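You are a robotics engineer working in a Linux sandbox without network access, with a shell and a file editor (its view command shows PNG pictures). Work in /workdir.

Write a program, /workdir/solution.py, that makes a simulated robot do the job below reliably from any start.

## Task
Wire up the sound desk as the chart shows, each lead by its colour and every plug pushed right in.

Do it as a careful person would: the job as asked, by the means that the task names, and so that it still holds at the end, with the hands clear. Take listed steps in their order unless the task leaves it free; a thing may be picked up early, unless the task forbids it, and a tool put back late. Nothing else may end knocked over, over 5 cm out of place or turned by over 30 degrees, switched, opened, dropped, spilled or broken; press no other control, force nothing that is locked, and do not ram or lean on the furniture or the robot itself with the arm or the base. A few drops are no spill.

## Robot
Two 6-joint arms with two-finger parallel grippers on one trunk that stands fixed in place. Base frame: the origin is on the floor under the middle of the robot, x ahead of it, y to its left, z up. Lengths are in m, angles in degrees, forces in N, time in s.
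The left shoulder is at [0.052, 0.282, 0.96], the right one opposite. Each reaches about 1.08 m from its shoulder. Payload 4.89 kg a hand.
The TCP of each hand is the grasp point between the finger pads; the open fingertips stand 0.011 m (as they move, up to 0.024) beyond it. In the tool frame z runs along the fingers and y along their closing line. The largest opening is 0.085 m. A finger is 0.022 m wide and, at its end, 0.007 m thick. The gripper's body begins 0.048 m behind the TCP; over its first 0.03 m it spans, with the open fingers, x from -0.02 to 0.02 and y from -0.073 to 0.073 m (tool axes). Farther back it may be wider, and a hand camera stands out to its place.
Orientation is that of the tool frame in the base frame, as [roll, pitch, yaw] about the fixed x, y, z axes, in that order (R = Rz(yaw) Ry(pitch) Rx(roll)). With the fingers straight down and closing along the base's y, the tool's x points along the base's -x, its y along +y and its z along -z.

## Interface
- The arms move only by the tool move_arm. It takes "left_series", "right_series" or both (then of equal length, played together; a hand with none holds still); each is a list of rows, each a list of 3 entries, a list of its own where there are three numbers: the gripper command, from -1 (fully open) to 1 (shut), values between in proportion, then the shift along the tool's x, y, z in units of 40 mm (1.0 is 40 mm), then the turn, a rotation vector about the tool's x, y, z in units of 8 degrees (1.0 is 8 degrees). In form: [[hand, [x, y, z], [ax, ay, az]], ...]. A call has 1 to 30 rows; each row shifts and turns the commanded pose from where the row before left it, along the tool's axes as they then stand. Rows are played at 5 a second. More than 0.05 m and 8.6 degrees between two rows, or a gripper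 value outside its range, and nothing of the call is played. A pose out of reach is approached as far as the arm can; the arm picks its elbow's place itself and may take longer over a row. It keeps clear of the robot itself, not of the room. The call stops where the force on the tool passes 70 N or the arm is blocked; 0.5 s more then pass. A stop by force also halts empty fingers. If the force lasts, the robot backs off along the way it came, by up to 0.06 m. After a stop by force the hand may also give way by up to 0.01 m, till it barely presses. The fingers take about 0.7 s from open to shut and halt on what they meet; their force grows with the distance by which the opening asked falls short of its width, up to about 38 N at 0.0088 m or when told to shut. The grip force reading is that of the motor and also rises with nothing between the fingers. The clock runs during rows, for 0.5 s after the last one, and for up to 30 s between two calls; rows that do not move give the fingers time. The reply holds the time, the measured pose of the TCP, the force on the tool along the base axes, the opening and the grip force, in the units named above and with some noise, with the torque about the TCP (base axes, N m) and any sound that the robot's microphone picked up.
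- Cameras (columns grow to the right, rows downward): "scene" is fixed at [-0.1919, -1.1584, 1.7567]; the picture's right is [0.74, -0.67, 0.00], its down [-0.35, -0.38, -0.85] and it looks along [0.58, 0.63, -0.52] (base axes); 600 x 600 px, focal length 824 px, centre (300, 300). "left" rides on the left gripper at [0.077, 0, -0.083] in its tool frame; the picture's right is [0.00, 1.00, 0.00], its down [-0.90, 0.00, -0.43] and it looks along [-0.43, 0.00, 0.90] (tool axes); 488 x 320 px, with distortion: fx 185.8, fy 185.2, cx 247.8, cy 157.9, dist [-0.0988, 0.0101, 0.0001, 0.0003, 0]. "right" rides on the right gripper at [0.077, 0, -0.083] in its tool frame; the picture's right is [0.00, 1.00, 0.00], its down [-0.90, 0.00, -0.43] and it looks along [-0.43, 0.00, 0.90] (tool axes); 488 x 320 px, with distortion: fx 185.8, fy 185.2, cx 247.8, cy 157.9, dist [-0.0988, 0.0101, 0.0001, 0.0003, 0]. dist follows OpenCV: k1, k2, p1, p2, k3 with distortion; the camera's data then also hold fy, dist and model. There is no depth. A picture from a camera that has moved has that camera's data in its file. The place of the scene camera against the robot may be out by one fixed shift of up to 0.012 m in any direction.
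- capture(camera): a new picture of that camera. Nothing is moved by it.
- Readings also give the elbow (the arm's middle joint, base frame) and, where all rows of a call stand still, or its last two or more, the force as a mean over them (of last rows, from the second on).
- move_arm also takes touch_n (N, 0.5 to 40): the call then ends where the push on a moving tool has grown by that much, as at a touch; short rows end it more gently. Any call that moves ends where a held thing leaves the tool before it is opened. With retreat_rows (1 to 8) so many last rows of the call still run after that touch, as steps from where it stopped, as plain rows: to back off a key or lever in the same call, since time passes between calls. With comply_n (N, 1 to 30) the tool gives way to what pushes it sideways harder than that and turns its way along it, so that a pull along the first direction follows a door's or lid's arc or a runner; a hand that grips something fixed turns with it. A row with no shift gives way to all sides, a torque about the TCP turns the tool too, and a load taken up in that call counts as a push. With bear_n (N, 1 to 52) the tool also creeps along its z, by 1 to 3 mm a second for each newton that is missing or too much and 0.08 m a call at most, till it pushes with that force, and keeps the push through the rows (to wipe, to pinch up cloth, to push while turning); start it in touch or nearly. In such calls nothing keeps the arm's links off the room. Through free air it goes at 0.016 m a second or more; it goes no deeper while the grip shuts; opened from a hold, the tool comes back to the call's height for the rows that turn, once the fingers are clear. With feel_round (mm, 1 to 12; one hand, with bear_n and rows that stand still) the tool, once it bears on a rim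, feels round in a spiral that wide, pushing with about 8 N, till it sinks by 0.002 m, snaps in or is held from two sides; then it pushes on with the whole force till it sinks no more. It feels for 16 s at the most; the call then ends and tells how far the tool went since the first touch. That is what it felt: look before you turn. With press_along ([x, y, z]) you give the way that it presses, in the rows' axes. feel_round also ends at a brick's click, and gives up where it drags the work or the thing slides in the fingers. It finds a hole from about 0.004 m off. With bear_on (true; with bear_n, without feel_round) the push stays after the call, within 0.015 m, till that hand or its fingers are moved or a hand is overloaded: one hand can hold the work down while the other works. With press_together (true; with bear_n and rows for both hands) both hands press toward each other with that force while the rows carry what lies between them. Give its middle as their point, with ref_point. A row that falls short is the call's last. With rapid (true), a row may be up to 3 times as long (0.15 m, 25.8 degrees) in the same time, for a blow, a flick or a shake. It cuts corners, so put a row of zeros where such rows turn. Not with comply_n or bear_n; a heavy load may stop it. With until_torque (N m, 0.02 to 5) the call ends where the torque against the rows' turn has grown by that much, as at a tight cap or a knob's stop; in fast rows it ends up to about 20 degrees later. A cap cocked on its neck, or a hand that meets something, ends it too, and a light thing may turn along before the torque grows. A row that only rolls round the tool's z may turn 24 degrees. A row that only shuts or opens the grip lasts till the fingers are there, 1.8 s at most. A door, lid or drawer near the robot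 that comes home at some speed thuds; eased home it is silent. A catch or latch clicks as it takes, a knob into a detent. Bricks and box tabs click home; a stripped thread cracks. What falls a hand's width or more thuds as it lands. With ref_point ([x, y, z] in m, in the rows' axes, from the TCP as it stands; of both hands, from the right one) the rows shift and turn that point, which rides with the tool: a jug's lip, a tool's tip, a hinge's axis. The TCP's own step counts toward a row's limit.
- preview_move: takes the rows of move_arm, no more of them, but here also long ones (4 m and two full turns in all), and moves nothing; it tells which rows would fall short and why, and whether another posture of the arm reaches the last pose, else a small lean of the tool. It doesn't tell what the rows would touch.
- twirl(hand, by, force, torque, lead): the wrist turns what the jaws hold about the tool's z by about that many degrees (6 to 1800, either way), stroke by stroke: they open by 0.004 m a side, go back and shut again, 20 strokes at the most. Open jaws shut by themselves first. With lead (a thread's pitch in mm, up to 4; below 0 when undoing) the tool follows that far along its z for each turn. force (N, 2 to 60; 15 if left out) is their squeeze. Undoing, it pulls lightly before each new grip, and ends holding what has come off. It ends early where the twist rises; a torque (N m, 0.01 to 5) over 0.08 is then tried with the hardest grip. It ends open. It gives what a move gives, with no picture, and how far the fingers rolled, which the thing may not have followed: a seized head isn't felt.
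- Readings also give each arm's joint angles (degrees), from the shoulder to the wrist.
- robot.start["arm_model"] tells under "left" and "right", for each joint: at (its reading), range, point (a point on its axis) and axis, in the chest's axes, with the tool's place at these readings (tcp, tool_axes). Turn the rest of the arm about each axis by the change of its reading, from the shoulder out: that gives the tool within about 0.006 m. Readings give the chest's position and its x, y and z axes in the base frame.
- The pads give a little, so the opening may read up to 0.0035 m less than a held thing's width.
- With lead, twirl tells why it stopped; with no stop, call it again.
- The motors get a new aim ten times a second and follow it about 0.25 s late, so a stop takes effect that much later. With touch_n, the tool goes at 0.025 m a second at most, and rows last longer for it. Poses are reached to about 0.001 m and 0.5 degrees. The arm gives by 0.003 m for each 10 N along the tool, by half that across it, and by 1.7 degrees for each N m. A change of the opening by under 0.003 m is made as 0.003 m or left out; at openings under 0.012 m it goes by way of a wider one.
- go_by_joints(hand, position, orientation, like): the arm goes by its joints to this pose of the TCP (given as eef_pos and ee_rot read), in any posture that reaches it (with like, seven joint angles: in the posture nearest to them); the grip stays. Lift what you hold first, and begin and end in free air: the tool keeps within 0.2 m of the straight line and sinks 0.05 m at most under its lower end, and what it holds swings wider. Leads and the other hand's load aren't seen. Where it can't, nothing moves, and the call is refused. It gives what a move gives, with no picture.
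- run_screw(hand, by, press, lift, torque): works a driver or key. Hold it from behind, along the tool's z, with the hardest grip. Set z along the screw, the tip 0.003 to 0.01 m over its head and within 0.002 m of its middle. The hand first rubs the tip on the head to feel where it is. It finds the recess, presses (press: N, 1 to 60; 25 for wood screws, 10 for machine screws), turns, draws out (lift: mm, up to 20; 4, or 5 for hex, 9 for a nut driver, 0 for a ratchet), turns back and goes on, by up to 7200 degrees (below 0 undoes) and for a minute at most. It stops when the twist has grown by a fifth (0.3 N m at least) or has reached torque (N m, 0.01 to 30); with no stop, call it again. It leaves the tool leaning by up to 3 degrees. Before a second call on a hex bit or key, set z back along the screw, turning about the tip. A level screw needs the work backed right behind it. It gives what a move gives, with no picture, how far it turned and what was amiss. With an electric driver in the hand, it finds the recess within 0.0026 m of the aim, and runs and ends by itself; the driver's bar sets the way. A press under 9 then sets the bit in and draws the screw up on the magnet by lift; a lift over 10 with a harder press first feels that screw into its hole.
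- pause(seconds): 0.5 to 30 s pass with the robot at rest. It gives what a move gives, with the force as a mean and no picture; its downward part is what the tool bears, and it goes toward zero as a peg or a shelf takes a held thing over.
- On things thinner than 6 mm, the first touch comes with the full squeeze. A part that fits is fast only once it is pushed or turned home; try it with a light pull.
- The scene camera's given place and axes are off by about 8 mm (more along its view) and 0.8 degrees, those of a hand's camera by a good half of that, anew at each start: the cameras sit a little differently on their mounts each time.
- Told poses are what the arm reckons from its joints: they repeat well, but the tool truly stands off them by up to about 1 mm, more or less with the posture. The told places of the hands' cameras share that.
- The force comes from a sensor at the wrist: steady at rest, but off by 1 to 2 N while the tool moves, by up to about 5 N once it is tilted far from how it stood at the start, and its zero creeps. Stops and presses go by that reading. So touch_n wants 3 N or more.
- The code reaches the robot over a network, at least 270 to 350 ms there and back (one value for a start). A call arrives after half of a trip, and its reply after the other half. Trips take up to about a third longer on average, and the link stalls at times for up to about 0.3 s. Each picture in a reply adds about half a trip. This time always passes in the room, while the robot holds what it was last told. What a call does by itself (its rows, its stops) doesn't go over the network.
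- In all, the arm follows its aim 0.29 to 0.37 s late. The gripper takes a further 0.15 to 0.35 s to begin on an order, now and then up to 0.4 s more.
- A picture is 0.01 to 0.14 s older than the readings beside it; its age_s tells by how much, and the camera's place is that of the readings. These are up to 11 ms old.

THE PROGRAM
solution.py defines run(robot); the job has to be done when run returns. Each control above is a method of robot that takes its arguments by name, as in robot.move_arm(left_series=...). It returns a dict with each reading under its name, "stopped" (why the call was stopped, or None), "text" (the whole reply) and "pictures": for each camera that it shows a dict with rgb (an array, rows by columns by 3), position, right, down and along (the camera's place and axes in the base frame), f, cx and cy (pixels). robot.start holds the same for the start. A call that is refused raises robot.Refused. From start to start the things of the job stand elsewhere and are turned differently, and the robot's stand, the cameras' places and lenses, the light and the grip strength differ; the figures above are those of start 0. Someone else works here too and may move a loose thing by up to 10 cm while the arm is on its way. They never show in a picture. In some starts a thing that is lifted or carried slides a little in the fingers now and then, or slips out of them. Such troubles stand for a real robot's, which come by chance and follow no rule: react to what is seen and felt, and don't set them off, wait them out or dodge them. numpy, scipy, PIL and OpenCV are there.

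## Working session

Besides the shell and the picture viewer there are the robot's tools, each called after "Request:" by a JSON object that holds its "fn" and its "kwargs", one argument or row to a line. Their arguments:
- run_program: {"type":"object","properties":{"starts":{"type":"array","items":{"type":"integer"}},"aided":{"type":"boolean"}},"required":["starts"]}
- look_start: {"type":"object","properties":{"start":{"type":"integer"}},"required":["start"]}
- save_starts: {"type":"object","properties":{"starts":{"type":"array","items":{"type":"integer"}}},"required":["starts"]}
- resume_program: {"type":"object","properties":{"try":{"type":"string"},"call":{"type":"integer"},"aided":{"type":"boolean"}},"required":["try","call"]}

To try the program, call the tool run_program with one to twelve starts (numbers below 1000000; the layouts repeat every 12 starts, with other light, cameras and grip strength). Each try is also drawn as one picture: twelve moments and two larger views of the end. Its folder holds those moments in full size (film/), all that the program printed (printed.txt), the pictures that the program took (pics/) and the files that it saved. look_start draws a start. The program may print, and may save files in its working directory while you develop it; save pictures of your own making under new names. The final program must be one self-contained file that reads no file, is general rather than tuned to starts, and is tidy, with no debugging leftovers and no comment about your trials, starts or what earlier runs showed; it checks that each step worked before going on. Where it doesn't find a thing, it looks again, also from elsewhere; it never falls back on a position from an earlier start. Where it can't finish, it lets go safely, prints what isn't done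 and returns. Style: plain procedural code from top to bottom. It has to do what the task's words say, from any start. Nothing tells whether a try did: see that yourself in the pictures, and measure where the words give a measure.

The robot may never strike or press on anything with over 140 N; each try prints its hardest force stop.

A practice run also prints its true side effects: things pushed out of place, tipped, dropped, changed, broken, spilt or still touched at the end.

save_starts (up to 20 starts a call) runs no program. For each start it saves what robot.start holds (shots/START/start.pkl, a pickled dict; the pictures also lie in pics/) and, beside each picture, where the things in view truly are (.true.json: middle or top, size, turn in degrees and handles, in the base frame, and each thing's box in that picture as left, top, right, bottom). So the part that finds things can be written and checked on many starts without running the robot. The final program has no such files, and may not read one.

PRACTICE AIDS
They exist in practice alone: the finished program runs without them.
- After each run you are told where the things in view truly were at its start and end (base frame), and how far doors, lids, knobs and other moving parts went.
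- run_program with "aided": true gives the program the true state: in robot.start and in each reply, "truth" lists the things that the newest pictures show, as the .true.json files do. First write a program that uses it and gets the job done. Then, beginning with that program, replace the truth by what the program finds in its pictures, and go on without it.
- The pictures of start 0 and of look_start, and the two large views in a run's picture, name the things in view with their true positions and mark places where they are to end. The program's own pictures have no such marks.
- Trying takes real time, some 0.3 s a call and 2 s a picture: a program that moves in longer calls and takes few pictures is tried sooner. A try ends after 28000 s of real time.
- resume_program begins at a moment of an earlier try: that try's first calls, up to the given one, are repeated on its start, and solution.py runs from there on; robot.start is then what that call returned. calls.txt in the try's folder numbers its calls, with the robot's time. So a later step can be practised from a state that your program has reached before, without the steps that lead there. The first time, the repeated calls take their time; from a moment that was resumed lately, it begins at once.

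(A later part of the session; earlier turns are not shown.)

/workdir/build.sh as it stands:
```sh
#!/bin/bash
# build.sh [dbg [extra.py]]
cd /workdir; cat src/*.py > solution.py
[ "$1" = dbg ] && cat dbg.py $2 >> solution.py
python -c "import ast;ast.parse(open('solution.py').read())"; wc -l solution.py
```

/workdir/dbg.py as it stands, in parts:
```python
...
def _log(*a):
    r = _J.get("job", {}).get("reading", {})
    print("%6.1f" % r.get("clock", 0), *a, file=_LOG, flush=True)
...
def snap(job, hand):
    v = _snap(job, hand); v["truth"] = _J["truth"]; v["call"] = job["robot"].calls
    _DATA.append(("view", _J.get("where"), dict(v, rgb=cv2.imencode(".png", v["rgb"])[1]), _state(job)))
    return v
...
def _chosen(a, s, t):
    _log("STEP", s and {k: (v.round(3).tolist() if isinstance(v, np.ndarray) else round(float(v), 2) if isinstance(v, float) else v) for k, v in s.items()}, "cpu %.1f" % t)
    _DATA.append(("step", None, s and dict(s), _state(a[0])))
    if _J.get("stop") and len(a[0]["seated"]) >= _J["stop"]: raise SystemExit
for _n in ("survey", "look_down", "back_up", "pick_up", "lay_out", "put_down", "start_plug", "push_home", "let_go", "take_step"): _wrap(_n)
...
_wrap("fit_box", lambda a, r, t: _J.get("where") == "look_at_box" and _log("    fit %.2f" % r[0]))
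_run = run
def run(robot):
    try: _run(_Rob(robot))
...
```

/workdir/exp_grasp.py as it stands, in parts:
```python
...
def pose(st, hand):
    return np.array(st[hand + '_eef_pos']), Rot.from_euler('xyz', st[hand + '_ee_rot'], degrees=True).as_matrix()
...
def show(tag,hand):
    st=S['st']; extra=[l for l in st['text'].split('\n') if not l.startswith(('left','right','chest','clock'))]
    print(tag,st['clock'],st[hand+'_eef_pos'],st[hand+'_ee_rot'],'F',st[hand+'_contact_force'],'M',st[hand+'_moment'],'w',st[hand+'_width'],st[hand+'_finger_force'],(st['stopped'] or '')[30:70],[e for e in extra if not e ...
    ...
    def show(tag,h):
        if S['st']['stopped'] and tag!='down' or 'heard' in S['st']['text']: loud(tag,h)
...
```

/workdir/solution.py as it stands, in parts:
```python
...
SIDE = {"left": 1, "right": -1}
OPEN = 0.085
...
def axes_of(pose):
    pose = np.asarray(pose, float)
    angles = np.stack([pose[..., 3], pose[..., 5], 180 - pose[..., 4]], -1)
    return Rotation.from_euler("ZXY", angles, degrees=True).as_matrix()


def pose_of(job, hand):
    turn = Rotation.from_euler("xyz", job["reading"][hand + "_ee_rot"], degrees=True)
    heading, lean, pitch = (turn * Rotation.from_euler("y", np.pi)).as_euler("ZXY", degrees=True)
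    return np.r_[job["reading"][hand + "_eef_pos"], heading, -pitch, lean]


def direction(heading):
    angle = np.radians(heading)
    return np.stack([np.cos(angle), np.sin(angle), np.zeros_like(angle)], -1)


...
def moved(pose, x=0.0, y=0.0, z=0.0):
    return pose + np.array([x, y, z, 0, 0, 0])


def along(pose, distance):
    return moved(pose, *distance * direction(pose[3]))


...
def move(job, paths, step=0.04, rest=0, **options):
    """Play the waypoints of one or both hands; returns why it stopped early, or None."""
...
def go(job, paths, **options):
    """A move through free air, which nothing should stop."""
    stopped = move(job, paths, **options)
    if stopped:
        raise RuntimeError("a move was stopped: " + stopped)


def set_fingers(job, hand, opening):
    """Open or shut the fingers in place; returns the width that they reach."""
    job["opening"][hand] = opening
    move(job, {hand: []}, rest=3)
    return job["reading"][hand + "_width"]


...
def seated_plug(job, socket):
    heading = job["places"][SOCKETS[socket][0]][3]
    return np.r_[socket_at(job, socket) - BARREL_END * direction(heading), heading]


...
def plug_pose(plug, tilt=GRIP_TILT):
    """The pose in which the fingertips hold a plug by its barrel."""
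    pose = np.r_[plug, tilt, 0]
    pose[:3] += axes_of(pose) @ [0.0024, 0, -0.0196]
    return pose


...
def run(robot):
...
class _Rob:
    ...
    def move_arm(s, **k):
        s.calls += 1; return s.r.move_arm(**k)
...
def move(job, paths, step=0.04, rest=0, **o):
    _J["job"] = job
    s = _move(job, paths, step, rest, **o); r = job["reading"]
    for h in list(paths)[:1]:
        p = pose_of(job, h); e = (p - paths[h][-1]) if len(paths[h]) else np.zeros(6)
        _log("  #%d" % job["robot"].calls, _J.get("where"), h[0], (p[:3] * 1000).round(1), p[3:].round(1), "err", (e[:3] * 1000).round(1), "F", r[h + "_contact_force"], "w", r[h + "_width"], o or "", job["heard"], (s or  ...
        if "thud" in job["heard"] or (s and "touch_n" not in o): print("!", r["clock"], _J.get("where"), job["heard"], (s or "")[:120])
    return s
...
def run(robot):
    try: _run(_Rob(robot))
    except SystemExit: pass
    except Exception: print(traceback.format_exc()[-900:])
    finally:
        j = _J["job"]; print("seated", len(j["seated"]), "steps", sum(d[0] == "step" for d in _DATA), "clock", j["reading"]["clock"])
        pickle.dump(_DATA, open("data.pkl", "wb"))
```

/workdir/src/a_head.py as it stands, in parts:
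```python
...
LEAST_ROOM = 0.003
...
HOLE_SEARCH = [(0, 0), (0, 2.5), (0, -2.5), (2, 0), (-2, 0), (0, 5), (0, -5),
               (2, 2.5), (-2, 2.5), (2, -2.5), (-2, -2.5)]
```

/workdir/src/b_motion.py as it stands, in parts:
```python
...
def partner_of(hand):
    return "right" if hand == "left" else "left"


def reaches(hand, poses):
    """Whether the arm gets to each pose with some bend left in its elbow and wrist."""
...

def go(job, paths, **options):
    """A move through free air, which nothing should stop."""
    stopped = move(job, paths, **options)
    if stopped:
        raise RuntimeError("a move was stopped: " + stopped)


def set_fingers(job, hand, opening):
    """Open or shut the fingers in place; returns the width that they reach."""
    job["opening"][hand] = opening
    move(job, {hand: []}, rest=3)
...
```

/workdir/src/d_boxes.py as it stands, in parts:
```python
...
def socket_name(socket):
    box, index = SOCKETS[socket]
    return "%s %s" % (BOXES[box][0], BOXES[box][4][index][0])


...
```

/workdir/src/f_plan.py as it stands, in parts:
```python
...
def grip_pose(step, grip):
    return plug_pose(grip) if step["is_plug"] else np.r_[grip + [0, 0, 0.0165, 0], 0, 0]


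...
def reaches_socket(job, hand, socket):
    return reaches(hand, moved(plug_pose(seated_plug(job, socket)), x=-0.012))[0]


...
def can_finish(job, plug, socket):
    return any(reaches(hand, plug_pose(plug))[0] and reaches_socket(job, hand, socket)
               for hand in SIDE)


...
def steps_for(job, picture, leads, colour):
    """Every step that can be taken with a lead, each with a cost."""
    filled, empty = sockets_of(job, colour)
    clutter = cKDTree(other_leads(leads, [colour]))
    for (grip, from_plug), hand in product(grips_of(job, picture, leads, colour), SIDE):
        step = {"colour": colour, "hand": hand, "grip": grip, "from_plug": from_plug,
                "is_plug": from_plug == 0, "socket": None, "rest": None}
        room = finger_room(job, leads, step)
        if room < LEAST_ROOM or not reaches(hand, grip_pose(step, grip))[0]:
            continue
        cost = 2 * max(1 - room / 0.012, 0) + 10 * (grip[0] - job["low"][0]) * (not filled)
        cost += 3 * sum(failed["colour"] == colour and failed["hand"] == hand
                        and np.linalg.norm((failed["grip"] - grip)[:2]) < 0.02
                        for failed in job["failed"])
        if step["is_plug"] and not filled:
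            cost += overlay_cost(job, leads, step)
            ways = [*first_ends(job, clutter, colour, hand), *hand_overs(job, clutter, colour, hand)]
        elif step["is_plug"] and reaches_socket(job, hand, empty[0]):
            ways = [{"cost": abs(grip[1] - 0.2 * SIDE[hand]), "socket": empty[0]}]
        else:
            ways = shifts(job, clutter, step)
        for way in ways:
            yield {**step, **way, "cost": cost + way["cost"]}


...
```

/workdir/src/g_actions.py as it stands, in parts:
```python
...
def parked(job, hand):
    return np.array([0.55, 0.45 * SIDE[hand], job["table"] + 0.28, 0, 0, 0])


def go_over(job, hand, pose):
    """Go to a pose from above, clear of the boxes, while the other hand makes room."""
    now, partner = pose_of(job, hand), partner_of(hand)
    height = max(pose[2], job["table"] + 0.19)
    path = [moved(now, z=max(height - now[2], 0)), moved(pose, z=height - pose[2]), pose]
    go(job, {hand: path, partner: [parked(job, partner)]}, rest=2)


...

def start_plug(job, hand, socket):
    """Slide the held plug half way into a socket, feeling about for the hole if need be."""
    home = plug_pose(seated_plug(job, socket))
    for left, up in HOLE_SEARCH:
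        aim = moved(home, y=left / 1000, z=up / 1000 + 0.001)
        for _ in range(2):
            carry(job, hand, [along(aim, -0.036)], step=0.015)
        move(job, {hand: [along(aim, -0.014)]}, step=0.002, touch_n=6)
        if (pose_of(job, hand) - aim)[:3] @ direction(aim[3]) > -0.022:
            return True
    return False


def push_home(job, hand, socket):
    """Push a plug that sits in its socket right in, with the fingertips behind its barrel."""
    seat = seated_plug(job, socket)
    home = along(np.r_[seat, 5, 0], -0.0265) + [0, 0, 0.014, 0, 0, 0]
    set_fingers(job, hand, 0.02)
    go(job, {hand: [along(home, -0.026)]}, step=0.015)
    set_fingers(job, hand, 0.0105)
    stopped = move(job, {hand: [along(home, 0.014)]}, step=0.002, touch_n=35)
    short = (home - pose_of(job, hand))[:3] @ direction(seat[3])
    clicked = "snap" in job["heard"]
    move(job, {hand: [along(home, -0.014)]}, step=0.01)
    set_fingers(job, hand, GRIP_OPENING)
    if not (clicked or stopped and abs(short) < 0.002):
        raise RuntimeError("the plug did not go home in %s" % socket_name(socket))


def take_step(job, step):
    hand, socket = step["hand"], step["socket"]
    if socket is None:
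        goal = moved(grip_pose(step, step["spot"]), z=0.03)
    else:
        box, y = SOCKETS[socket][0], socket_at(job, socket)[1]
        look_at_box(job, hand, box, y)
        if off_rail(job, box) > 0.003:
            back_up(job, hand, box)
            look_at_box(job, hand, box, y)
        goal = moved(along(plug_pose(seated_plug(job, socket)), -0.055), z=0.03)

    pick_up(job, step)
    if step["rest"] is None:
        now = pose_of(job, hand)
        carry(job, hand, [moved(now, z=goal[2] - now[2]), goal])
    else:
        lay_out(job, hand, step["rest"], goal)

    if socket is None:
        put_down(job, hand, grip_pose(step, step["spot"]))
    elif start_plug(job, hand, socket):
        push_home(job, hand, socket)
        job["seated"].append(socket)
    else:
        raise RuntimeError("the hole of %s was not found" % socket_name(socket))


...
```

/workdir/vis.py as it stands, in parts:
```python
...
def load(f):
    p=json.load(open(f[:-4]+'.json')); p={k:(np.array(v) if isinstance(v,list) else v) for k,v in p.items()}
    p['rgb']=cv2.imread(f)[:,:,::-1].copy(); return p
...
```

```bash
cd /workdir && head -90 runs/010_start13/log.txt | cut -c1-230
```

```text
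   2.5   #1 survey l [639.6 279.8 869.6] [-0. -0.  0.] err [-0.4 -0.2 -0.4] F [0.2, 0.2, -0.5] w 0.0851   
   6.4   #4 survey l [780.1 280.2 860.1] [ 0.1 20.1 -0.1] err [0.1 0.2 0.1] F [-0.2, 2.2, 0.5] w 0.0851   
   9.6   #7 survey l [779.5 139.8 859.7] [ 0. 20.  0.] err [-0.5 -0.2 -0.3] F [-0.3, 2.5, 0.7] w 0.0851   
  12.6   #10 survey l [780.5   0.8 859.9] [ 0.1 20.   0. ] err [ 0.5  0.8 -0.1] F [-0.2, 2.4, 0.5] w 0.0851   
  16.4   #13 survey l [801.1 269.6 930.4] [-30.1  34.9   0. ] err [ 1.1 -0.4  0.4] F [-1.8, 2.6, 0.0] w 0.0851   
  19.8   #16 survey l [849.1 139.4 970.4] [-0.  52.  -0.2] err [-0.9 -0.6  0.4] F [-0.3, 4.8, 1.3] w 0.0851   
  33.3   #19 look_down l [755.2 269.8 970.3] [-0.1 -5.8  0.3] err [ 0.8  0.7 -0.1] F [0.3, -0.5, -0.9] w 0.0   
  35.8   #22 look_down l [754.2 268.9 970.5] [-0.2 -6.1 -0.1] err [-0.2 -0.2  0.1] F [-0.1, -0.4, -0.7] w 0.0   
  35.8 STEP {'colour': 'red', 'hand': 'right', 'grip': [0.606, 0.018, 0.747, 88.056], 'from_plug': 0, 'is_plug': True, 'socket': 5, 'rest': [0.679, -0.338, 0.747, -120.0], 'cost': 8.24} cpu 1.3
  41.5   #25 look_at_box r [777.4 -18.7 854.4] [ 0.1 19.7 -0.1] err [-2.   0.2 -1. ] F [0.6, -0.4, 1.2] w 0.0851   
  43.8   #27 look_at_box r [780.  -69.5 855.1] [ 0.1 20.4 -0.1] err [ 0.6 -0.6 -0.3] F [1.0, 0.1, 1.2] w 0.0851   
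  43.8     fit 0.90
  43.8     fit 0.91
  43.8     fit 0.90
  43.8 BOX 2 [864.307  19.255 773.703   0.393   0.38 ] cpu 0.8
  50.0   #29 pick_up r [605.2  12.5 837. ] [88.2  7.9  0.4] err [-0.1 -0.3  0.6] F [0.7, -0.9, 0.6] w 0.0243   
  52.3   #31 pick_up r [605.4   9.7 774.3] [93.1  8.  -0.1] err [-0.1 -0.5 -0.1] F [0.5, -0.4, 0.2] w 0.0243   
  54.3   #32 pick_up r [605.   10.6 765.1] [93.1  8.  -0.1] err [-0.5  0.4  4.7] F [0.4, -0.8, 1.2] w 0.0243 {'touch_n': 3}  stopped in row 5 (right hand): the force on the tool changed by as much as was asked; the 
  55.5   #33 pick_up r [606.1  10.  765.8] [93.1  8.  -0.2] err [ 0.6 -0.2 -0.1] F [0.1, 0.0, -0.3] w 0.0243   
  57.6   #34 pick_up r [606.   10.1 766. ] [93.1  8.  -0.2] err [0. 0. 0.] F [0.3, -0.6, 0.2] w 0.0141   
  66.6   #36 lay_out r [ 696.6 -379.3 1191.1] [-0.3 49.7 -0.1] err [ 0.4 -1.1  0.7] F [1.9, 0.3, 1.8] w 0.0141   
  68.9   #37 lay_out r [ 695.9 -378.  1159.8] [ 0.1 50.   0.2] err [-0.3  0.2 -0.6] F [1.5, -0.2, 1.8] w 0.0141   
  75.9   #38 lay_out r [790.3 -44.1 821.6] [ 0.3  8.2 -0.1] err [ 0.7  0.2 -0.8] F [0.5, -0.1, 0.5] w 0.0134   
  77.5   #39 start_plug r [808.3 -43.5 792.8] [ 0.3  8.2 -0.1] err [-0.3  0.6 -0.6] F [0.5, -0.1, 0.3] w 0.0134   
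  78.7   #40 start_plug r [809.2 -44.3 794. ] [0.2 7.9 0.3] err [ 0.6 -0.2  0.6] F [0.6, -0.3, 0.5] w 0.0134   
  81.7   #41 start_plug r [826.1 -44.6 792.9] [ 0.6  7.5 -0.1] err [-4.5 -0.6 -0.5] F [3.5, 0.6, -0.6] w 0.0134 {'touch_n': 6}  stopped in row 11 (right hand): the force on the tool changed by as much as was asked; the
  83.4   #42 push_home r [824.8 -44.6 794. ] [ 0.6  7.5 -0.1] err [0. 0. 0.] F [0.5, 0.0, 0.2] w 0.0195   
  84.8   #43 push_home r [796.8 -44.2 786.6] [0.7 5.4 0. ] err [-0.4  0.  -0.7] F [0.4, -0.4, 0.2] w 0.0195   
  86.8   #44 push_home r [796.9 -44.3 786.5] [0.7 5.4 0. ] err [0. 0. 0.] F [0.7, -0.5, 0.5] w 0.0109   
  92.0   #45 push_home r [823.5 -43.9 787.5] [ 0.1  3.7 -0.1] err [-13.7   0.    0.2] F [-4.2, 0.5, 1.8] w 0.0102 {'touch_n': 35} heard: snap stopped in row 21 (right hand): the force on the tool changed by as much as was asked; t
  93.4   #46 push_home r [810.2 -44.6 787.9] [0.7 6.2 0.1] err [ 1.  -0.5  0.6] F [0.8, 0.0, -0.1] w 0.0109   
  95.3   #47 push_home r [810.2 -44.6 787.9] [0.7 6.1 0. ] err [0. 0. 0.] F [1.1, -0.3, 0.1] w 0.0237   
  97.2   #48 let_go r [810.1 -44.6 930.1] [0.7 6.2 0.1] err [-0.1  0.  -0.3] F [0.3, -0.2, -0.3] w 0.0237   
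  99.9   #49 look_down l [754.5 268.9 969.9] [-0.1 -6.1  0.1] err [ 0.1 -0.2 -0.5] F [-0.2, 0.3, -0.7] w 0.0   
  99.9 STEP {'colour': 'red', 'hand': 'right', 'grip': [0.654, -0.305, 0.747, -94.614], 'from_plug': 0, 'is_plug': True, 'socket': 7, 'rest': None, 'cost': 0.11} cpu 1.3
 105.2   #52 look_at_box r [ 779.6 -121.4  855.8] [ 0.  20.   0.1] err [-0.2  0.3  0.4] F [0.9, -0.6, 1.0] w 0.0851   
 107.5   #54 look_at_box r [ 780.  -171.9  855.5] [ 0.1 20.   0.2] err [ 0.2 -0.2  0.1] F [0.8, -0.2, 0.7] w 0.0851   
 107.5     fit 0.91
 107.5     fit 0.50
 107.5     fit 0.47
 107.5 BOX 3 [ 864.594 -146.756  773.467    0.43     0.079] cpu 0.5
 113.7   #56 pick_up r [ 653.7 -299.5  836.6] [-94.9   8.2   0. ] err [-0.9  0.7  0.2] F [0.7, -0.2, 0.8] w 0.0237   
 116.0   #58 pick_up r [ 655.1 -298.2  774.8] [-96.    8.2   0. ] err [0.5 0.  0.4] F [0.9, -0.2, 0.7] w 0.0237   
 118.0   #59 pick_up r [ 654.8 -298.2  764.9] [-96.    7.9   0.1] err [0.2 0.  4.5] F [0.6, 0.1, 2.0] w 0.0237 {'touch_n': 3}  stopped in row 5 (right hand): the force on the tool changed by as much as was asked; the 
 119.3   #60 pick_up r [ 654.7 -297.9  766. ] [-96.    7.9   0.2] err [0.1 0.3 0.3] F [0.6, 0.2, 0.5] w 0.0237   
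 121.2   #61 pick_up r [ 654.7 -297.9  766. ] [-96.    7.9   0.2] err [0. 0. 0.] F [0.5, -0.1, 0.7] w 0.0141   
 125.6   #62 take_step r [ 790.3 -147.2  822.5] [ 0.4  7.6 -0. ] err [ 0.8  0.1 -0. ] F [0.6, -0.6, -0.2] w 0.0141   
 127.2   #63 start_plug r [ 808.  -148.3  792.9] [ 0.4  8.2 -0.1] err [-0.5 -1.1 -0.6] F [0.5, 0.3, 0.6] w 0.0141   
 128.3   #64 start_plug r [ 808.8 -146.4  794.2] [ 0.3  8.2 -0.1] err [0.3 0.8 0.7] F [0.7, -0.7, 0.2] w 0.0141   
 131.3   #65 start_plug r [ 825.8 -147.1  792.8] [0.4 8.  0.3] err [-4.7 -0.1 -0.7] F [3.5, 1.0, -0.3] w 0.0141 {'touch_n': 6}  stopped in row 11 (right hand): the force on the tool changed by as much as was asked; the
 133.3   #66 push_home r [ 824.6 -147.4  793.6] [0.4 8.  0.3] err [0. 0. 0.] F [0.9, 0.1, 0.4] w 0.0195   
 134.7   #67 push_home r [ 797.3 -146.9  787.5] [0.4 4.9 0. ] err [0.2 0.4 0. ] F [0.9, -0.4, 0.4] w 0.0195   
 136.6   #68 push_home r [ 796.7 -147.6  787.6] [0.4 4.9 0. ] err [0. 0. 0.] F [0.8, -0.3, 0.2] w 0.0109   
 140.5   #69 push_home r [ 811.5 -146.8  787.6] [ 0.4  3.6 -0.1] err [-25.6   0.2   0.1] F [-3.6, 0.2, 2.4] w 0.0102 {'touch_n': 35}  stopped in row 15 (right hand): the force on the tool changed by as much as was asked; the
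 141.6   #70 push_home r [ 810.2 -147.6  787.5] [ 0.4  6.  -0.2] err [ 1.1 -0.4  0. ] F [1.0, 0.0, 0.3] w 0.0109   
 143.7   #71 push_home r [ 810.1 -147.6  787.4] [0.4 6.3 0.2] err [0. 0. 0.] F [0.7, -0.2, 0.1] w 0.0237   
 143.7 FAIL push_home the plug did not go home in RECORDER RIGHT
 143.7 FAIL take_step the plug did not go home in RECORDER RIGHT
 145.5   #72 let_go r [ 809.8 -147.3  930.1] [0.4 6.3 0.2] err [-0.3  0.3 -0.3] F [0.8, -0.4, 0.0] w 0.0237   
 148.2   #73 look_down l [754.6 268.7 970. ] [ 0.  -6.1  0. ] err [ 0.2 -0.4 -0.4] F [-0.1, -0.6, -0.3] w 0.0   
 148.2 STEP {'colour': 'red', 'hand': 'left', 'grip': [0.775, -0.138, 0.747, -10.638], 'from_plug': 0.07, 'is_plug': False, 'socket': None, 'rest': None, 'cost': 7.35, 'spot': [0.704, -0.217, 0.747, -130.0]} cpu 1.5
 154.8   #76 pick_up l [ 773.3 -127.3  931.2] [-10.3   0.1  -0.1] err [-1.7 10.3 97.3] F [-0.3, 0.1, -0.1] w 0.024   
 158.0   #78 pick_up l [ 773.3 -143.8  783.2] [-10.8  -0.1  -0.1] err [-0.1  0.5  0.6] F [0.2, 0.6, -0.2] w 0.024   
 160.0   #79 pick_up l [ 773.3 -145.   768.1] [-10.8  -0.1  -0.1] err [-0.1 -0.7 -0.5] F [0.1, 0.5, -0.2] w 0.024 {'touch_n': 3}  
 161.2   #80 pick_up l [ 773.2 -144.   768.9] [-10.3   0.2   0.3] err [-0.2  0.3  0. ] F [0.1, 0.3, -0.1] w 0.024   
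 163.1   #81 pick_up l [ 773.  -144.2  768.7] [-10.3   0.2   0.3] err [0. 0. 0.] F [-0.2, -0.1, -0.2] w 0.0032   
 168.2   #82 take_step l [ 704.8 -216.1  791.5] [-130.    -0.1   -0.2] err [ 0.7  1.3 -2.4] F [3.7, 2.5, -5.8] w 0.0032   
 169.4   #83 put_down l [ 703.4 -218.3  775.5] [-130.     0.1    0.2] err [-0.7 -0.9  3.6] F [0.1, 1.1, 1.5] w 0.0032   
 171.6   #84 put_down l [ 704.  -217.9  764.6] [-130.     0.1    0.2] err [-0.1 -0.5  4.7] F [-0.6, 0.7, 1.5] w 0.0032 {'touch_n': 3}  stopped in row 6 (left hand): the force on the tool changed by as much as was asked; the c
 173.6   #85 put_down l [ 702.  -217.9  764.7] [-130.2    0.1    0.3] err [0. 0. 0.] F [-6.8, 3.1, 3.3] w 0.0224   
 175.6   #86 let_go l [ 703.7 -216.9  908.4] [-130.2    0.1    0.3] err [  1.7   1.  -22. ] F [0.4, 0.2, -0.2] w 0.024   
 180.8   #87 look_down l [754.  268.6 970.8] [-0.  -6.1  0.2] err [-0.4 -0.5  0.4] F [0.0, -0.1, -0.7] w 0.0   
 180.8 STEP {'colour': 'green', 'hand': 'left', 'grip': [0.644, 0.013, 0.747, -95.681], 'from_plug': 0, 'is_plug': True, 'socket': 3, 'rest': [0.679, 0.335, 0.747, 120.0], 'cost': 8.63} cpu 1.3
 186.7   #90 look_at_box l [779.3  65.  856.6] [ 0.1 20.1 -0.3] err [-0.  -0.3  1.2] F [0.8, 2.0, 0.9] w 0.0851   
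 189.0   #92 look_at_box l [778.9  14.6 855. ] [ 0.1 20.   0.4] err [-0.4 -0.7 -0.4] F [0.1, 2.3, 0.7] w 0.0851   
 189.0     fit 0.92
 189.0     fit 0.90
 189.0     fit 0.44
 189.0 BOX 2 [865.399  18.053 774.218   0.461   0.501] cpu 0.6
 195.2   #94 pick_up l [645.1  19.1 836.8] [-95.9   8.2   0.1] err [0.5 0.9 0.4] F [-0.5, 0.1, -0.3] w 0.0237   
 197.4   #96 pick_up l [643.8  18.8 774.4] [-90.7   8.1   0. ] err [-0.2 -0.2 -0. ] F [-0.2, 0.1, -0.3] w 0.0237   
 199.4   #97 pick_up l [644.1  18.8 765.4] [-90.7   8.1   0. ] err [ 0.1 -0.2  5. ] F [-0.6, 0.1, 0.0] w 0.0237 {'touch_n': 3}  stopped in row 5 (left hand): the force on the tool changed by as much as was asked; the c
 200.5   #98 pick_up l [643.7  19.4 766.4] [-90.2   8.1   0. ] err [-0.3  0.4  0.2] F [-0.3, -0.3, -0.2] w 0.0237   
 202.7   #99 pick_up l [643.7  19.2 766. ] [-90.2   8.1   0. ] err [0. 0. 0.] F [-0.1, -0.2, -0.2] w 0.0141   
 211.4   #101 lay_out l [ 696.8  372.7 1192.5] [-0.2 49.9  0.3] err [ 0.6 -1.7  2.1] F [-0.2, 4.4, 1.0] w 0.0141   
 213.9   #102 lay_out l [ 696.5  373.9 1159.8] [ 0.3 49.9 -0.3] err [ 0.3 -0.5 -0.6] F [-0.1, 4.6, 0.9] w 0.0141   
 221.0   #103 lay_out l [789.7  39.9 822.8] [0.4 8.1 0. ] err [-0.4  1.5 -0.7] F [0.1, 1.2, 0.4] w 0.0141   
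 222.6   #104 start_plug l [808.8  38.5 794. ] [0.4 8.1 0. ] err [-0.3 -0.1 -0.5] F [0.1, 0.7, 0.5] w 0.0141   
 223.9   #105 start_plug l [809.4  39.3 794.1] [0.4 8.1 0. ] err [ 0.3  0.7 -0.4] F [0.6, 0.7, 0.4] w 0.0141   
 226.9   #106 start_plug l [826.1  38.5 794. ] [0.7 7.2 0.4] err [-5.  -0.3 -0.5] F [0.5, 1.0, -2.9] w 0.0141 {'touch_n': 6}  stopped in row 11 (left hand): the force on the tool changed by as much as was asked; the 
```

View /workdir/runs/010_start13/film.png

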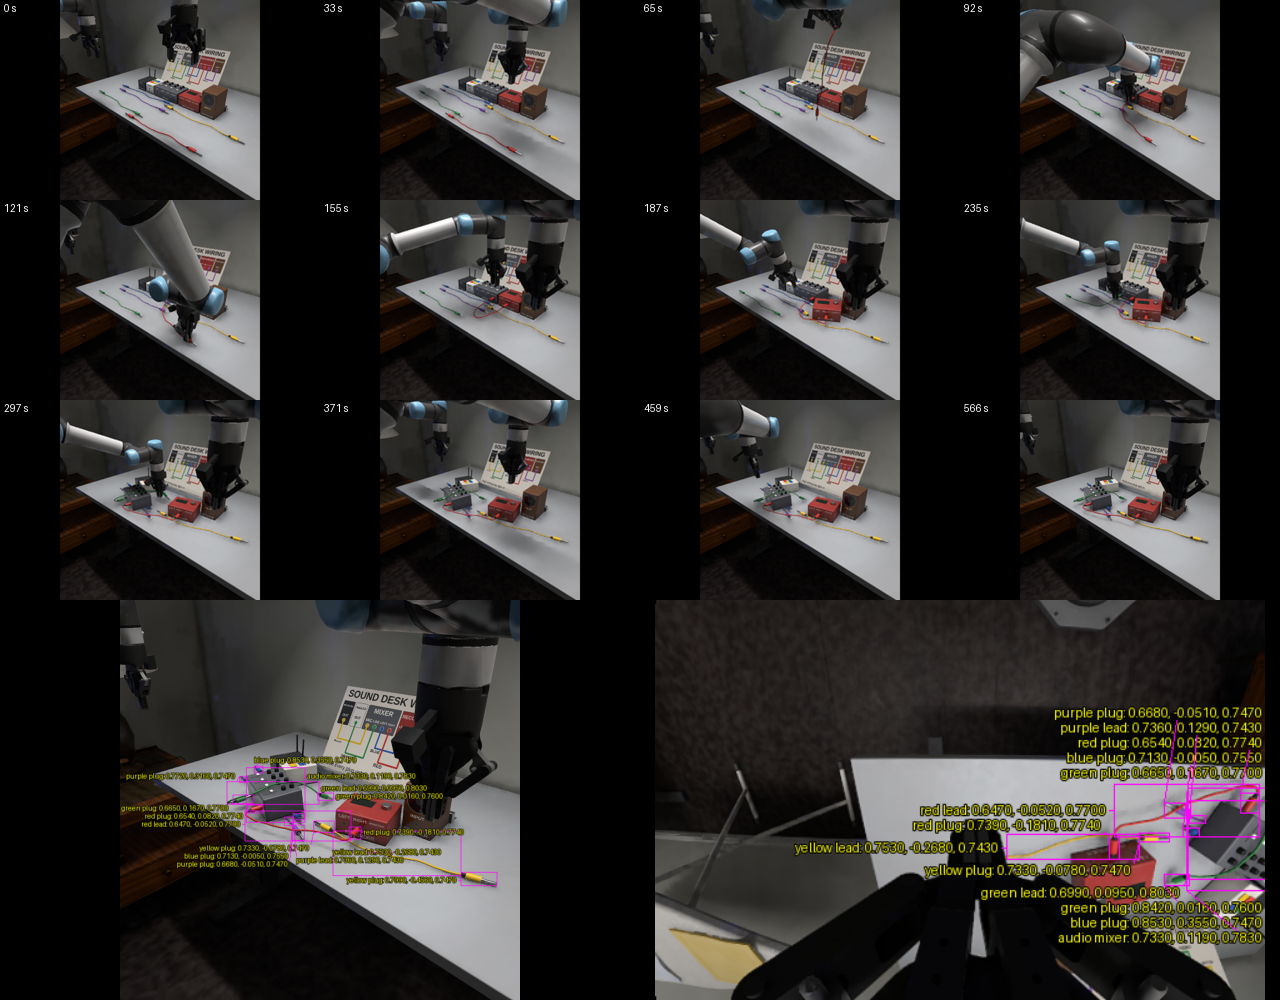

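```bash
cd /workdir && sed -n 90,135p runs/010_start13/log.txt | grep -E "start_plug|push_home|STEP" | cut -c1-170; cat > show.py <<'EOF'
# show.py run call... -> montage of logged views (upside down corrected)
import sys,pickle,cv2,numpy as np
D=pickle.load(open(f'/workdir/runs/{sys.argv[1]}/data.pkl','rb')); V=[d for d in D if d[0]=='view']
if len(sys.argv)==2: print([(d[2]['call'],d[1],d[2]['hand'][0]) for d in V]); sys.exit()
ims=[]
for c in sys.argv[2:]:
    d=min(V,key=lambda d:abs(d[2]['call']-int(c))); im=cv2.imdecode(d[2]['rgb'],1)[::-1,::-1,::-1].copy()
    cv2.putText(im,f"{d[2]['call']} {d[1]} {d[2]['hand']}",(3,14),0,0.5,(0,255,255),1); ims.append(im)
n=min(3,len(ims)) if len(ims)!=4 else 2
while len(ims)%n: ims.append(ims[0]*0)
cv2.imwrite('/workdir/v/a.png',np.vstack([np.hstack(ims[i:i+n]) for i in range(0,len(ims),n)]))
EOF
python show.py 010_start13 51 53 55 57 75 77
```

```text
 226.9   #106 start_plug l [826.1  38.5 794. ] [0.7 7.2 0.4] err [-5.  -0.3 -0.5] F [0.5, 1.0, -2.9] w 0.0141 {'touch_n': 6}  stopped in row 11 (left hand): the force on 
 228.9   #107 push_home l [825.2  38.  794.9] [0.7 7.9 0.4] err [0. 0. 0.] F [0.2, 0.6, 0.4] w 0.0195   
 230.2   #108 push_home l [797.9  38.4 788.2] [ 0.3  4.8 -0.1] err [ 0.2 -0.1 -0.2] F [0.5, 0.5, -0.5] w 0.0195   
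 232.3   #109 push_home l [798.   38.2 788.4] [ 0.3  4.8 -0.1] err [0. 0. 0.] F [0.2, 0.8, 0.1] w 0.0102   
 235.1   #110 push_home l [802.9  38.9 786.5] [0.8 3.  0.2] err [-34.8   0.1  -1.9] F [-2.5, 1.5, 1.2] w 0.0109 {'touch_n': 35}  stopped in row 10 (left hand): the force 
 236.2   #111 push_home l [802.9  38.4 786.8] [0.5 4.  0.1] err [-6.8 -0.2 -1.6] F [-23.6, 5.1, 0.2] w 0.0115   
 238.8   #112 push_home l [802.5  38.2 787.8] [0.6 3.6 0.2] err [0. 0. 0.] F [0.1, 0.2, 0.0] w 0.0237   
 238.8 FAIL push_home the plug did not go home in MIXER LINE
 243.7 STEP {'colour': 'green', 'hand': 'left', 'grip': [0.656, 0.3, 0.747, 88.017], 'from_plug': 0, 'is_plug': True, 'socket': 3, 'rest': [0.68, 0.333, 0.747, 120.0], 'c
 281.7   #130 start_plug l [808.9  39.5 794. ] [ 0.4  7.8 -0.1] err [-0.   0.5 -1. ] F [1.0, 0.9, 1.4] w 0.0134   
 282.9   #131 start_plug l [809.5  38.7 795. ] [0.8 8.1 0.2] err [ 0.6 -0.3  0. ] F [0.5, 1.1, 1.2] w 0.0134   
 286.1   #132 start_plug l [829.7  39.3 794.1] [0.3 8.  0.2] err [-1.2  0.1 -0.9] F [-0.1, 1.4, 0.7] w 0.0134 {'touch_n': 6}  
 287.8   #133 push_home l [829.7  39.2 794.1] [0.3 8.  0.2] err [0. 0. 0.] F [0.5, 0.9, 0.3] w 0.0195   
 289.5   #134 push_home l [797.3  39.  788.6] [ 0.3  5.1 -0.2] err [-0.2  0.1 -0.3] F [1.0, 0.8, -0.1] w 0.0195   
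 291.5   #135 push_home l [797.1  38.8 788.9] [ 0.3  5.1 -0.2] err [0. 0. 0.] F [0.7, 0.6, -0.3] w 0.0109   
 296.7   #136 push_home l [837.6  39.6 787.9] [ 0.8  5.1 -0.2] err [ 0.1  0.4 -1. ] F [-0.4, 0.5, -0.3] w 0.0109 {'touch_n': 35}  
 298.2   #137 push_home l [809.6  38.8 789.3] [0.3 4.8 0.1] err [ 0.1 -0.2  0.4] F [0.8, 0.5, 0.4] w 0.0109   
 300.2   #138 push_home l [809.7  38.7 789.3] [0.3 4.8 0.1] err [0. 0. 0.] F [0.7, 0.9, 0.3] w 0.0237   
 300.2 FAIL push_home the plug did not go home in MIXER LINE
 304.9 STEP {'colour': 'green', 'hand': 'left', 'grip': [0.652, 0.164, 0.747, -22.013], 'from_plug': 0, 'is_plug': True, 'socket': 3, 'rest': [0.68, 0.334, 0.747, 120.0],
```

View /workdir/v/a.png

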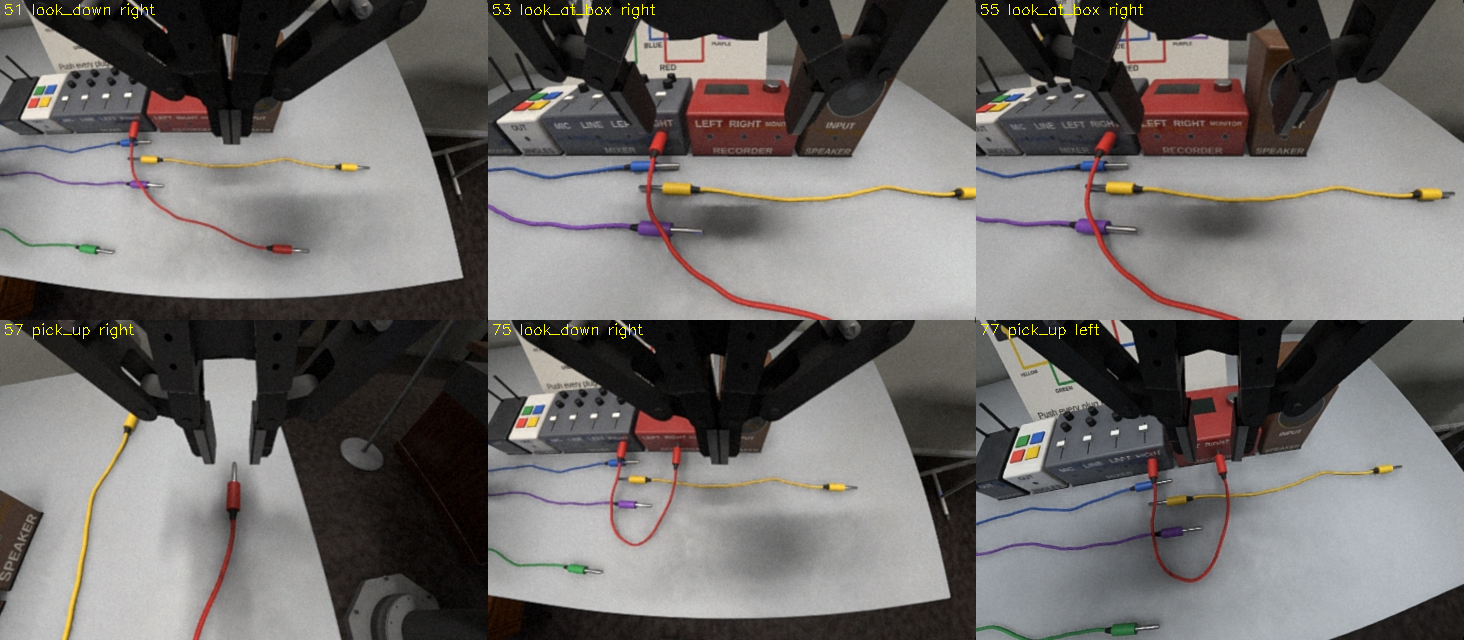

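```bash
cd /workdir
cat > mkres.py <<'EOF'
# mkres.py run call body.py : solution.py that restores the job state of that moment and runs body(job)
import sys,pickle,base64,subprocess
D=pickle.load(open(f'/workdir/runs/{sys.argv[1]}/data.pkl','rb')); c=int(sys.argv[2])
st=[d[3] for d in D if d[0]=='view' and d[2]['call']<=c][-1]
open('/workdir/v/extra.py','w').write(f'''
import base64
_STATE=pickle.loads(base64.b64decode({base64.b64encode(pickle.dumps(st))!r}))
{open(sys.argv[3]).read()}
def _run(robot):
    job=dict(_STATE,robot=robot,reading=robot.start); _J["job"]=job
    job["opening"]={{h:(0 if job["reading"][h+"_finger_force"]>10 else job["reading"][h+"_width"]) for h in SIDE}}
    body(job)
''')
subprocess.run(['/workdir/build.sh','dbg','v/extra.py'])
EOF
cat > x1.py <<'EOF'
def body(job):
    hand='left' if job['opening']['left']==0 and job['reading']['left_width']>0.01 else 'right'; socket=3 if hand=='left' else 7
    seat=seated_plug(job,socket); aim=moved(plug_pose(seat),z=0.001)
    def series(goal,n,d,w,ref):
        R=axes_of(goal); g=1-2*w/OPEN; o=[]
        for i in range(n):
            r=job['reading']=job['robot'].move_arm(**{hand+'_series':[[g,(R.T@direction(goal[3])*d/0.04).tolist(),[0,0,0]]]})
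            p=pose_of(job,hand); o.append('%.1f|%s y%.1f z%.1f t%.1f%s'%(31+(p-ref)[0]*1000,r[hand+'_contact_force'],(p-ref)[1]*1000,(p-ref)[2]*1000,p[4],' SNAP' if 'snap' in r['text'] else ''))
            if r[hand+'_contact_force'][0]<-55 or 'snap' in r['text']: break
        print('\n'.join(o))
    move(job,{hand:[along(aim,-0.024)]},step=0.003)
    series(aim,8,0.002,0,aim)
    move(job,{hand:[]},rest=1)
    home = along(np.r_[seat, 5, 0], -0.0265) + [0, 0, 0.014, 0, 0, 0]
    set_fingers(job, hand, 0.02)
    go(job, {hand: [along(home, -0.022)]}, step=0.015)
    set_fingers(job, hand, 0.0105)
    go(job, {hand: [along(home, -0.014)]}, step=0.015)
    series(home,12,0.002,0.0105,home)
EOF
python mkres.py 010_start13 105 x1.py; sed -n 100,108p runs/010_start13/calls.txt | cut -c1-100
```

```text
1174 solution.py
100 209.7 s move_arm
101 211.4 s move_arm
102 213.9 s move_arm
103 221.0 s move_arm
104 222.6 s move_arm
105 223.9 s move_arm
106 226.9 s move_arm
107 228.9 s move_arm
108 230.2 s move_arm
```

Request:
{"fn": "resume_program", "kwargs": {
  "try": "010_start13",
  "call": 105
}}

```text
start 13: the program ran to its end; ended at 255 s after 23 calls; force stops 0; side effects: sound green lead b is still touched; picture: runs/011_start13/film.png
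truly, at the start (base frame, m): yellow lead middle [0.8, -0.255, 0.743]; yellow plug middle [0.805, -0.062, 0.747], turned -1.0 degrees; yellow plug middle [0.792, -0.448, 0.747], turned 178.0 degrees; green lead middle [0.652, 0.196, 0.743]; green plug middle [0.66, 0.389, 0.747], turned 1.0 degrees; green plug middle [0.644, 0.003, 0.747], turned 137.0 degrees; blue lead middle [0.83, 0.16, 0.743]; blue plug middle [0.823, 0.352, 0.747], turned -178.0 degrees; blue plug middle [0.839, -0.033, 0.747], turned 3.0 degrees; red lead middle [0.612, -0.166, 0.743]; red plug middle [0.605, 0.027, 0.747], turned 2.0 degrees; red plug middle [0.617, -0.359, 0.747], turned -179.0 degrees; purple lead middle [0.765, 0.123, 0.743]; purple plug middle [0.771, 0.316, 0.747], turned -1.0 degrees; purple plug middle [0.757, -0.07, 0.747], turned 177.0 degrees; wireless receiver middle [0.92, 0.23, 0.802], turned -90.0 degrees
truly, at the end (base frame, m): yellow lead middle [0.755, -0.272, 0.743]; yellow plug middle [0.749, -0.089, 0.747], turned -18.0 degrees; yellow plug middle [0.798, -0.457, 0.747], turned -174.0 degrees; green lead middle [0.719, 0.133, 0.75]; green plug middle [0.655, 0.308, 0.747], turned 5.0 degrees; green plug middle [0.861, 0.04, 0.774], turned -121.0 degrees; blue lead middle [0.83, 0.16, 0.743]; blue plug middle [0.823, 0.352, 0.747], turned -178.0 degrees; blue plug middle [0.839, -0.033, 0.747], turned 3.0 degrees; red lead middle [0.731, -0.126, 0.762]; red plug middle [0.861, -0.044, 0.774], turned -87.0 degrees; red plug middle [0.752, -0.218, 0.774], turned -58.0 degrees; purple lead middle [0.766, 0.123, 0.743]; purple plug middle [0.771, 0.316, 0.747], turned -1.0 degrees; purple plug middle [0.743, -0.069, 0.747], turned 165.0 degrees; audio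 mixer middle [0.921, 0.019, 0.78], turned -90.0 degrees
8.7|[-0.6, 3.4, -2.8] y0.1 z-0.8 t7.6
10.8|[-3.4, 2.6, -2.0] y-0.2 z-0.9 t7.5
11.4|[-6.1, 4.1, -1.9] y-0.2 z-0.9 t7.4
14.6|[-4.0, 2.5, -2.9] y0.0 z-0.8 t7.4
16.4|[-4.2, 2.8, -3.0] y0.0 z-0.8 t7.4
17.7|[-6.0, 2.7, -2.9] y0.1 z-0.5 t7.4
18.3|[-10.7, 5.3, -1.7] y-0.1 z-0.8 t7.3
19.1|[-14.3, 6.1, -0.8] y0.4 z-0.9 t7.3
18.9|[-0.9, 0.8, -0.2] y-0.2 z-0.9 t4.7
19.4|[-8.0, 1.7, 0.7] y-0.3 z-1.0 t4.4
19.5|[-13.7, 2.8, 1.7] y-0.3 z-1.0 t4.3
19.9|[-17.3, 3.4, 1.1] y-0.5 z-1.0 t4.1
21.0|[-21.4, 4.2, 2.7] y-0.5 z-0.8 t3.9
21.3|[-25.3, 4.1, 3.6] y-0.6 z-0.8 t3.7
28.4|[-10.0, 2.1, 0.2] y-0.1 z-0.8 t4.3
29.8|[-11.9, 2.6, 1.6] y-0.3 z-0.8 t4.4
31.3|[-12.5, 2.7, 1.4] y-0.3 z-0.9 t4.3 SNAP
seated 1 steps 0 clock 254.9
```

```bash
cd /workdir && cat > ed.py <<'EOF'
def sub(p,a,b,n=1):
    p='/workdir/src/'+p if '/' not in p else p; s=open(p).read(); assert s.count(a)>=1,(p,a); open(p,'w').write(s.replace(a,b))
def fn(p,name,new):
    import re
    p='/workdir/src/'+p; s=open(p).read(); a=s.index('\ndef '+name+'(')+1
    m=re.search(r'\n\n\n(?=\S)',s[a:]); b=a+m.start()+1 if m else len(s)
    open(p,'w').write(s[:a]+new.strip('\n')+'\n'+s[b:] if new else s[:a]+s[b+2:])
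EOF
python - <<'EOF'
from ed import *
fn('b_motion.py','go','''
def go(job, paths, **options):
    """A move through free air, which has to arrive."""
    stopped = move(job, paths, **options)
    if stopped:
        raise RuntimeError("a move was stopped: " + stopped)
    for hand, waypoints in paths.items():
        if np.linalg.norm((pose_of(job, hand) - waypoints[-1])[:3]) > 0.008:
            raise RuntimeError("the %s hand fell short of its aim" % hand)
''')
fn('g_actions.py','go_over','''
def go_over(job, hand, pose):
    """Go to a pose from in front of the boxes, while the other hand makes room."""
    before = moved(pose, x=min(job["rail"][0] - 0.09 - pose[0], 0), z=0.02)
    partner = partner_of(hand)
    go(job, {hand: [before, pose], partner: [parked(job, partner)]}, rest=2)
''')
fn('g_actions.py','start_plug','''
def start_plug(job, hand, socket):
    """Slide the held plug into a socket as far as the grip bears, feeling about for the hole."""
    home = plug_pose(seated_plug(job, socket))
    for left, up in HOLE_SEARCH:
        aim = moved(home, y=left / 1000, z=up / 1000 + 0.0008)
        for _ in range(2):
            carry(job, hand, [along(aim, -0.036)], step=0.015)
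        move(job, {hand: [along(aim, -0.021)]}, step=0.002, touch_n=5)
        if short_of(job, hand, aim) < 0.025:
            move(job, {hand: [along(aim, -0.006)]}, step=0.002, touch_n=14)
            return
    raise RuntimeError("the hole of %s was not found" % socket_name(socket))


def short_of(job, hand, pose):
    return (pose - pose_of(job, hand))[:3] @ direction(pose[3])
''')
fn('g_actions.py','push_home','''
def push_home(job, hand, socket):
    """Push a plug that sits in its socket right in, with the fingertips behind its barrel."""
    home = moved(along(np.r_[seated_plug(job, socket), 5, 0], -0.0265), z=0.014)
    for left, up, beyond in PUSHES:
        aim = moved(home, y=left / 1000, z=up / 1000)
        set_fingers(job, hand, 0.02)
        go(job, {hand: [along(aim, -0.022)]}, step=0.015)
        set_fingers(job, hand, 0.0105)
        move(job, {hand: [along(aim, beyond / 1000)]}, step=0.002)
        force = -np.dot(job["reading"][hand + "_contact_force"], direction(aim[3]))
        short, clicked = short_of(job, hand, aim), "snap" in job["heard"]
        move(job, {hand: [along(aim, -0.022)]}, step=0.015)
        if clicked or force > 10 and abs(short) < 0.002:
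            return
        if force < 8:
            job["seated"].remove(socket)
            raise RuntimeError("the plug is not in %s" % socket_name(socket))
    raise RuntimeError("the plug sticks in %s" % socket_name(socket))
''')
sub('g_actions.py','''    elif start_plug(job, hand, socket):
        push_home(job, hand, socket)
        job["seated"].append(socket)
    else:
        raise RuntimeError("the hole of %s was not found" % socket_name(socket))
''','''    else:
        start_plug(job, hand, socket)
        job["seated"].append(socket)
        push_home(job, hand, socket)
''')
open('src/a_head.py','a').write('''
# The pushes that are tried on a plug: how far to the left, up and beyond home they aim, in mm.
PUSHES = [(0, 0, 7), (0, 1.5, 10), (0.8, 0, 11), (-0.8, 0, 11)]
''')
sub('f_plan.py','''        if room < LEAST_ROOM or not reaches(hand, grip_pose(step, grip))[0]:''','''        if room < LEAST_ROOM or not reaches(hand, moved(grip_pose(step, grip), z=0.09))[0]:''')
sub('f_plan.py','''    return any(reaches(hand, plug_pose(plug))[0] and reaches_socket(job, hand, socket)
               for hand in SIDE)''','''    return any(reaches(hand, moved(plug_pose(plug), z=0.12))[0]
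               and reaches_socket(job, hand, socket) for hand in SIDE)''')
sub('/workdir/dbg.py','''_run = run
''','''_carry = carry
def carry(job, hand, waypoints, step=0.025):
    _carry(job, hand, waypoints, step)
    if step == 0.005 and job["robot"].start.get("truth"):
        snap(job, hand); p = pose_of(job, hand)[:3]
        _log("HANG", [((np.array(t["centre"]) - [p[0], p[1], .74]).round(3), t["tilt"]) for t in _J["truth"] if t["name"] == job["uppermost"] + " plug"])
_run = run
''')
sub('/workdir/dbg.py','''    if _J.get("stop") and''','''    if len(a[0]["failed"]) >= _J.get("fails", 4): raise SystemExit
    if _J.get("stop") and''')
EOF
./build.sh dbg
cat > lg.sh <<'EOF'
#!/bin/bash
# short log of a run
for r in "$@"; do echo "== $r"; grep -E "STEP|FAIL|HANG|snap|thud" /workdir/runs/$r/log.txt | grep -v "FAIL take_step" | sed -E "s/'colour': |'hand': |'from_plug': 0, |'is_plug': True, |, 'rest': None|'socket': None, |0\.74[0-9], |cpu.*//g; s/'//g; s/push_home (.) \[.*err (\[[^]]*\]) F (\[[^]]*\]).*snap.*/SNAP \2 \3/" | cut -c1-190; done
EOF
chmod +x lg.sh
```

```text
1167 solution.py
```

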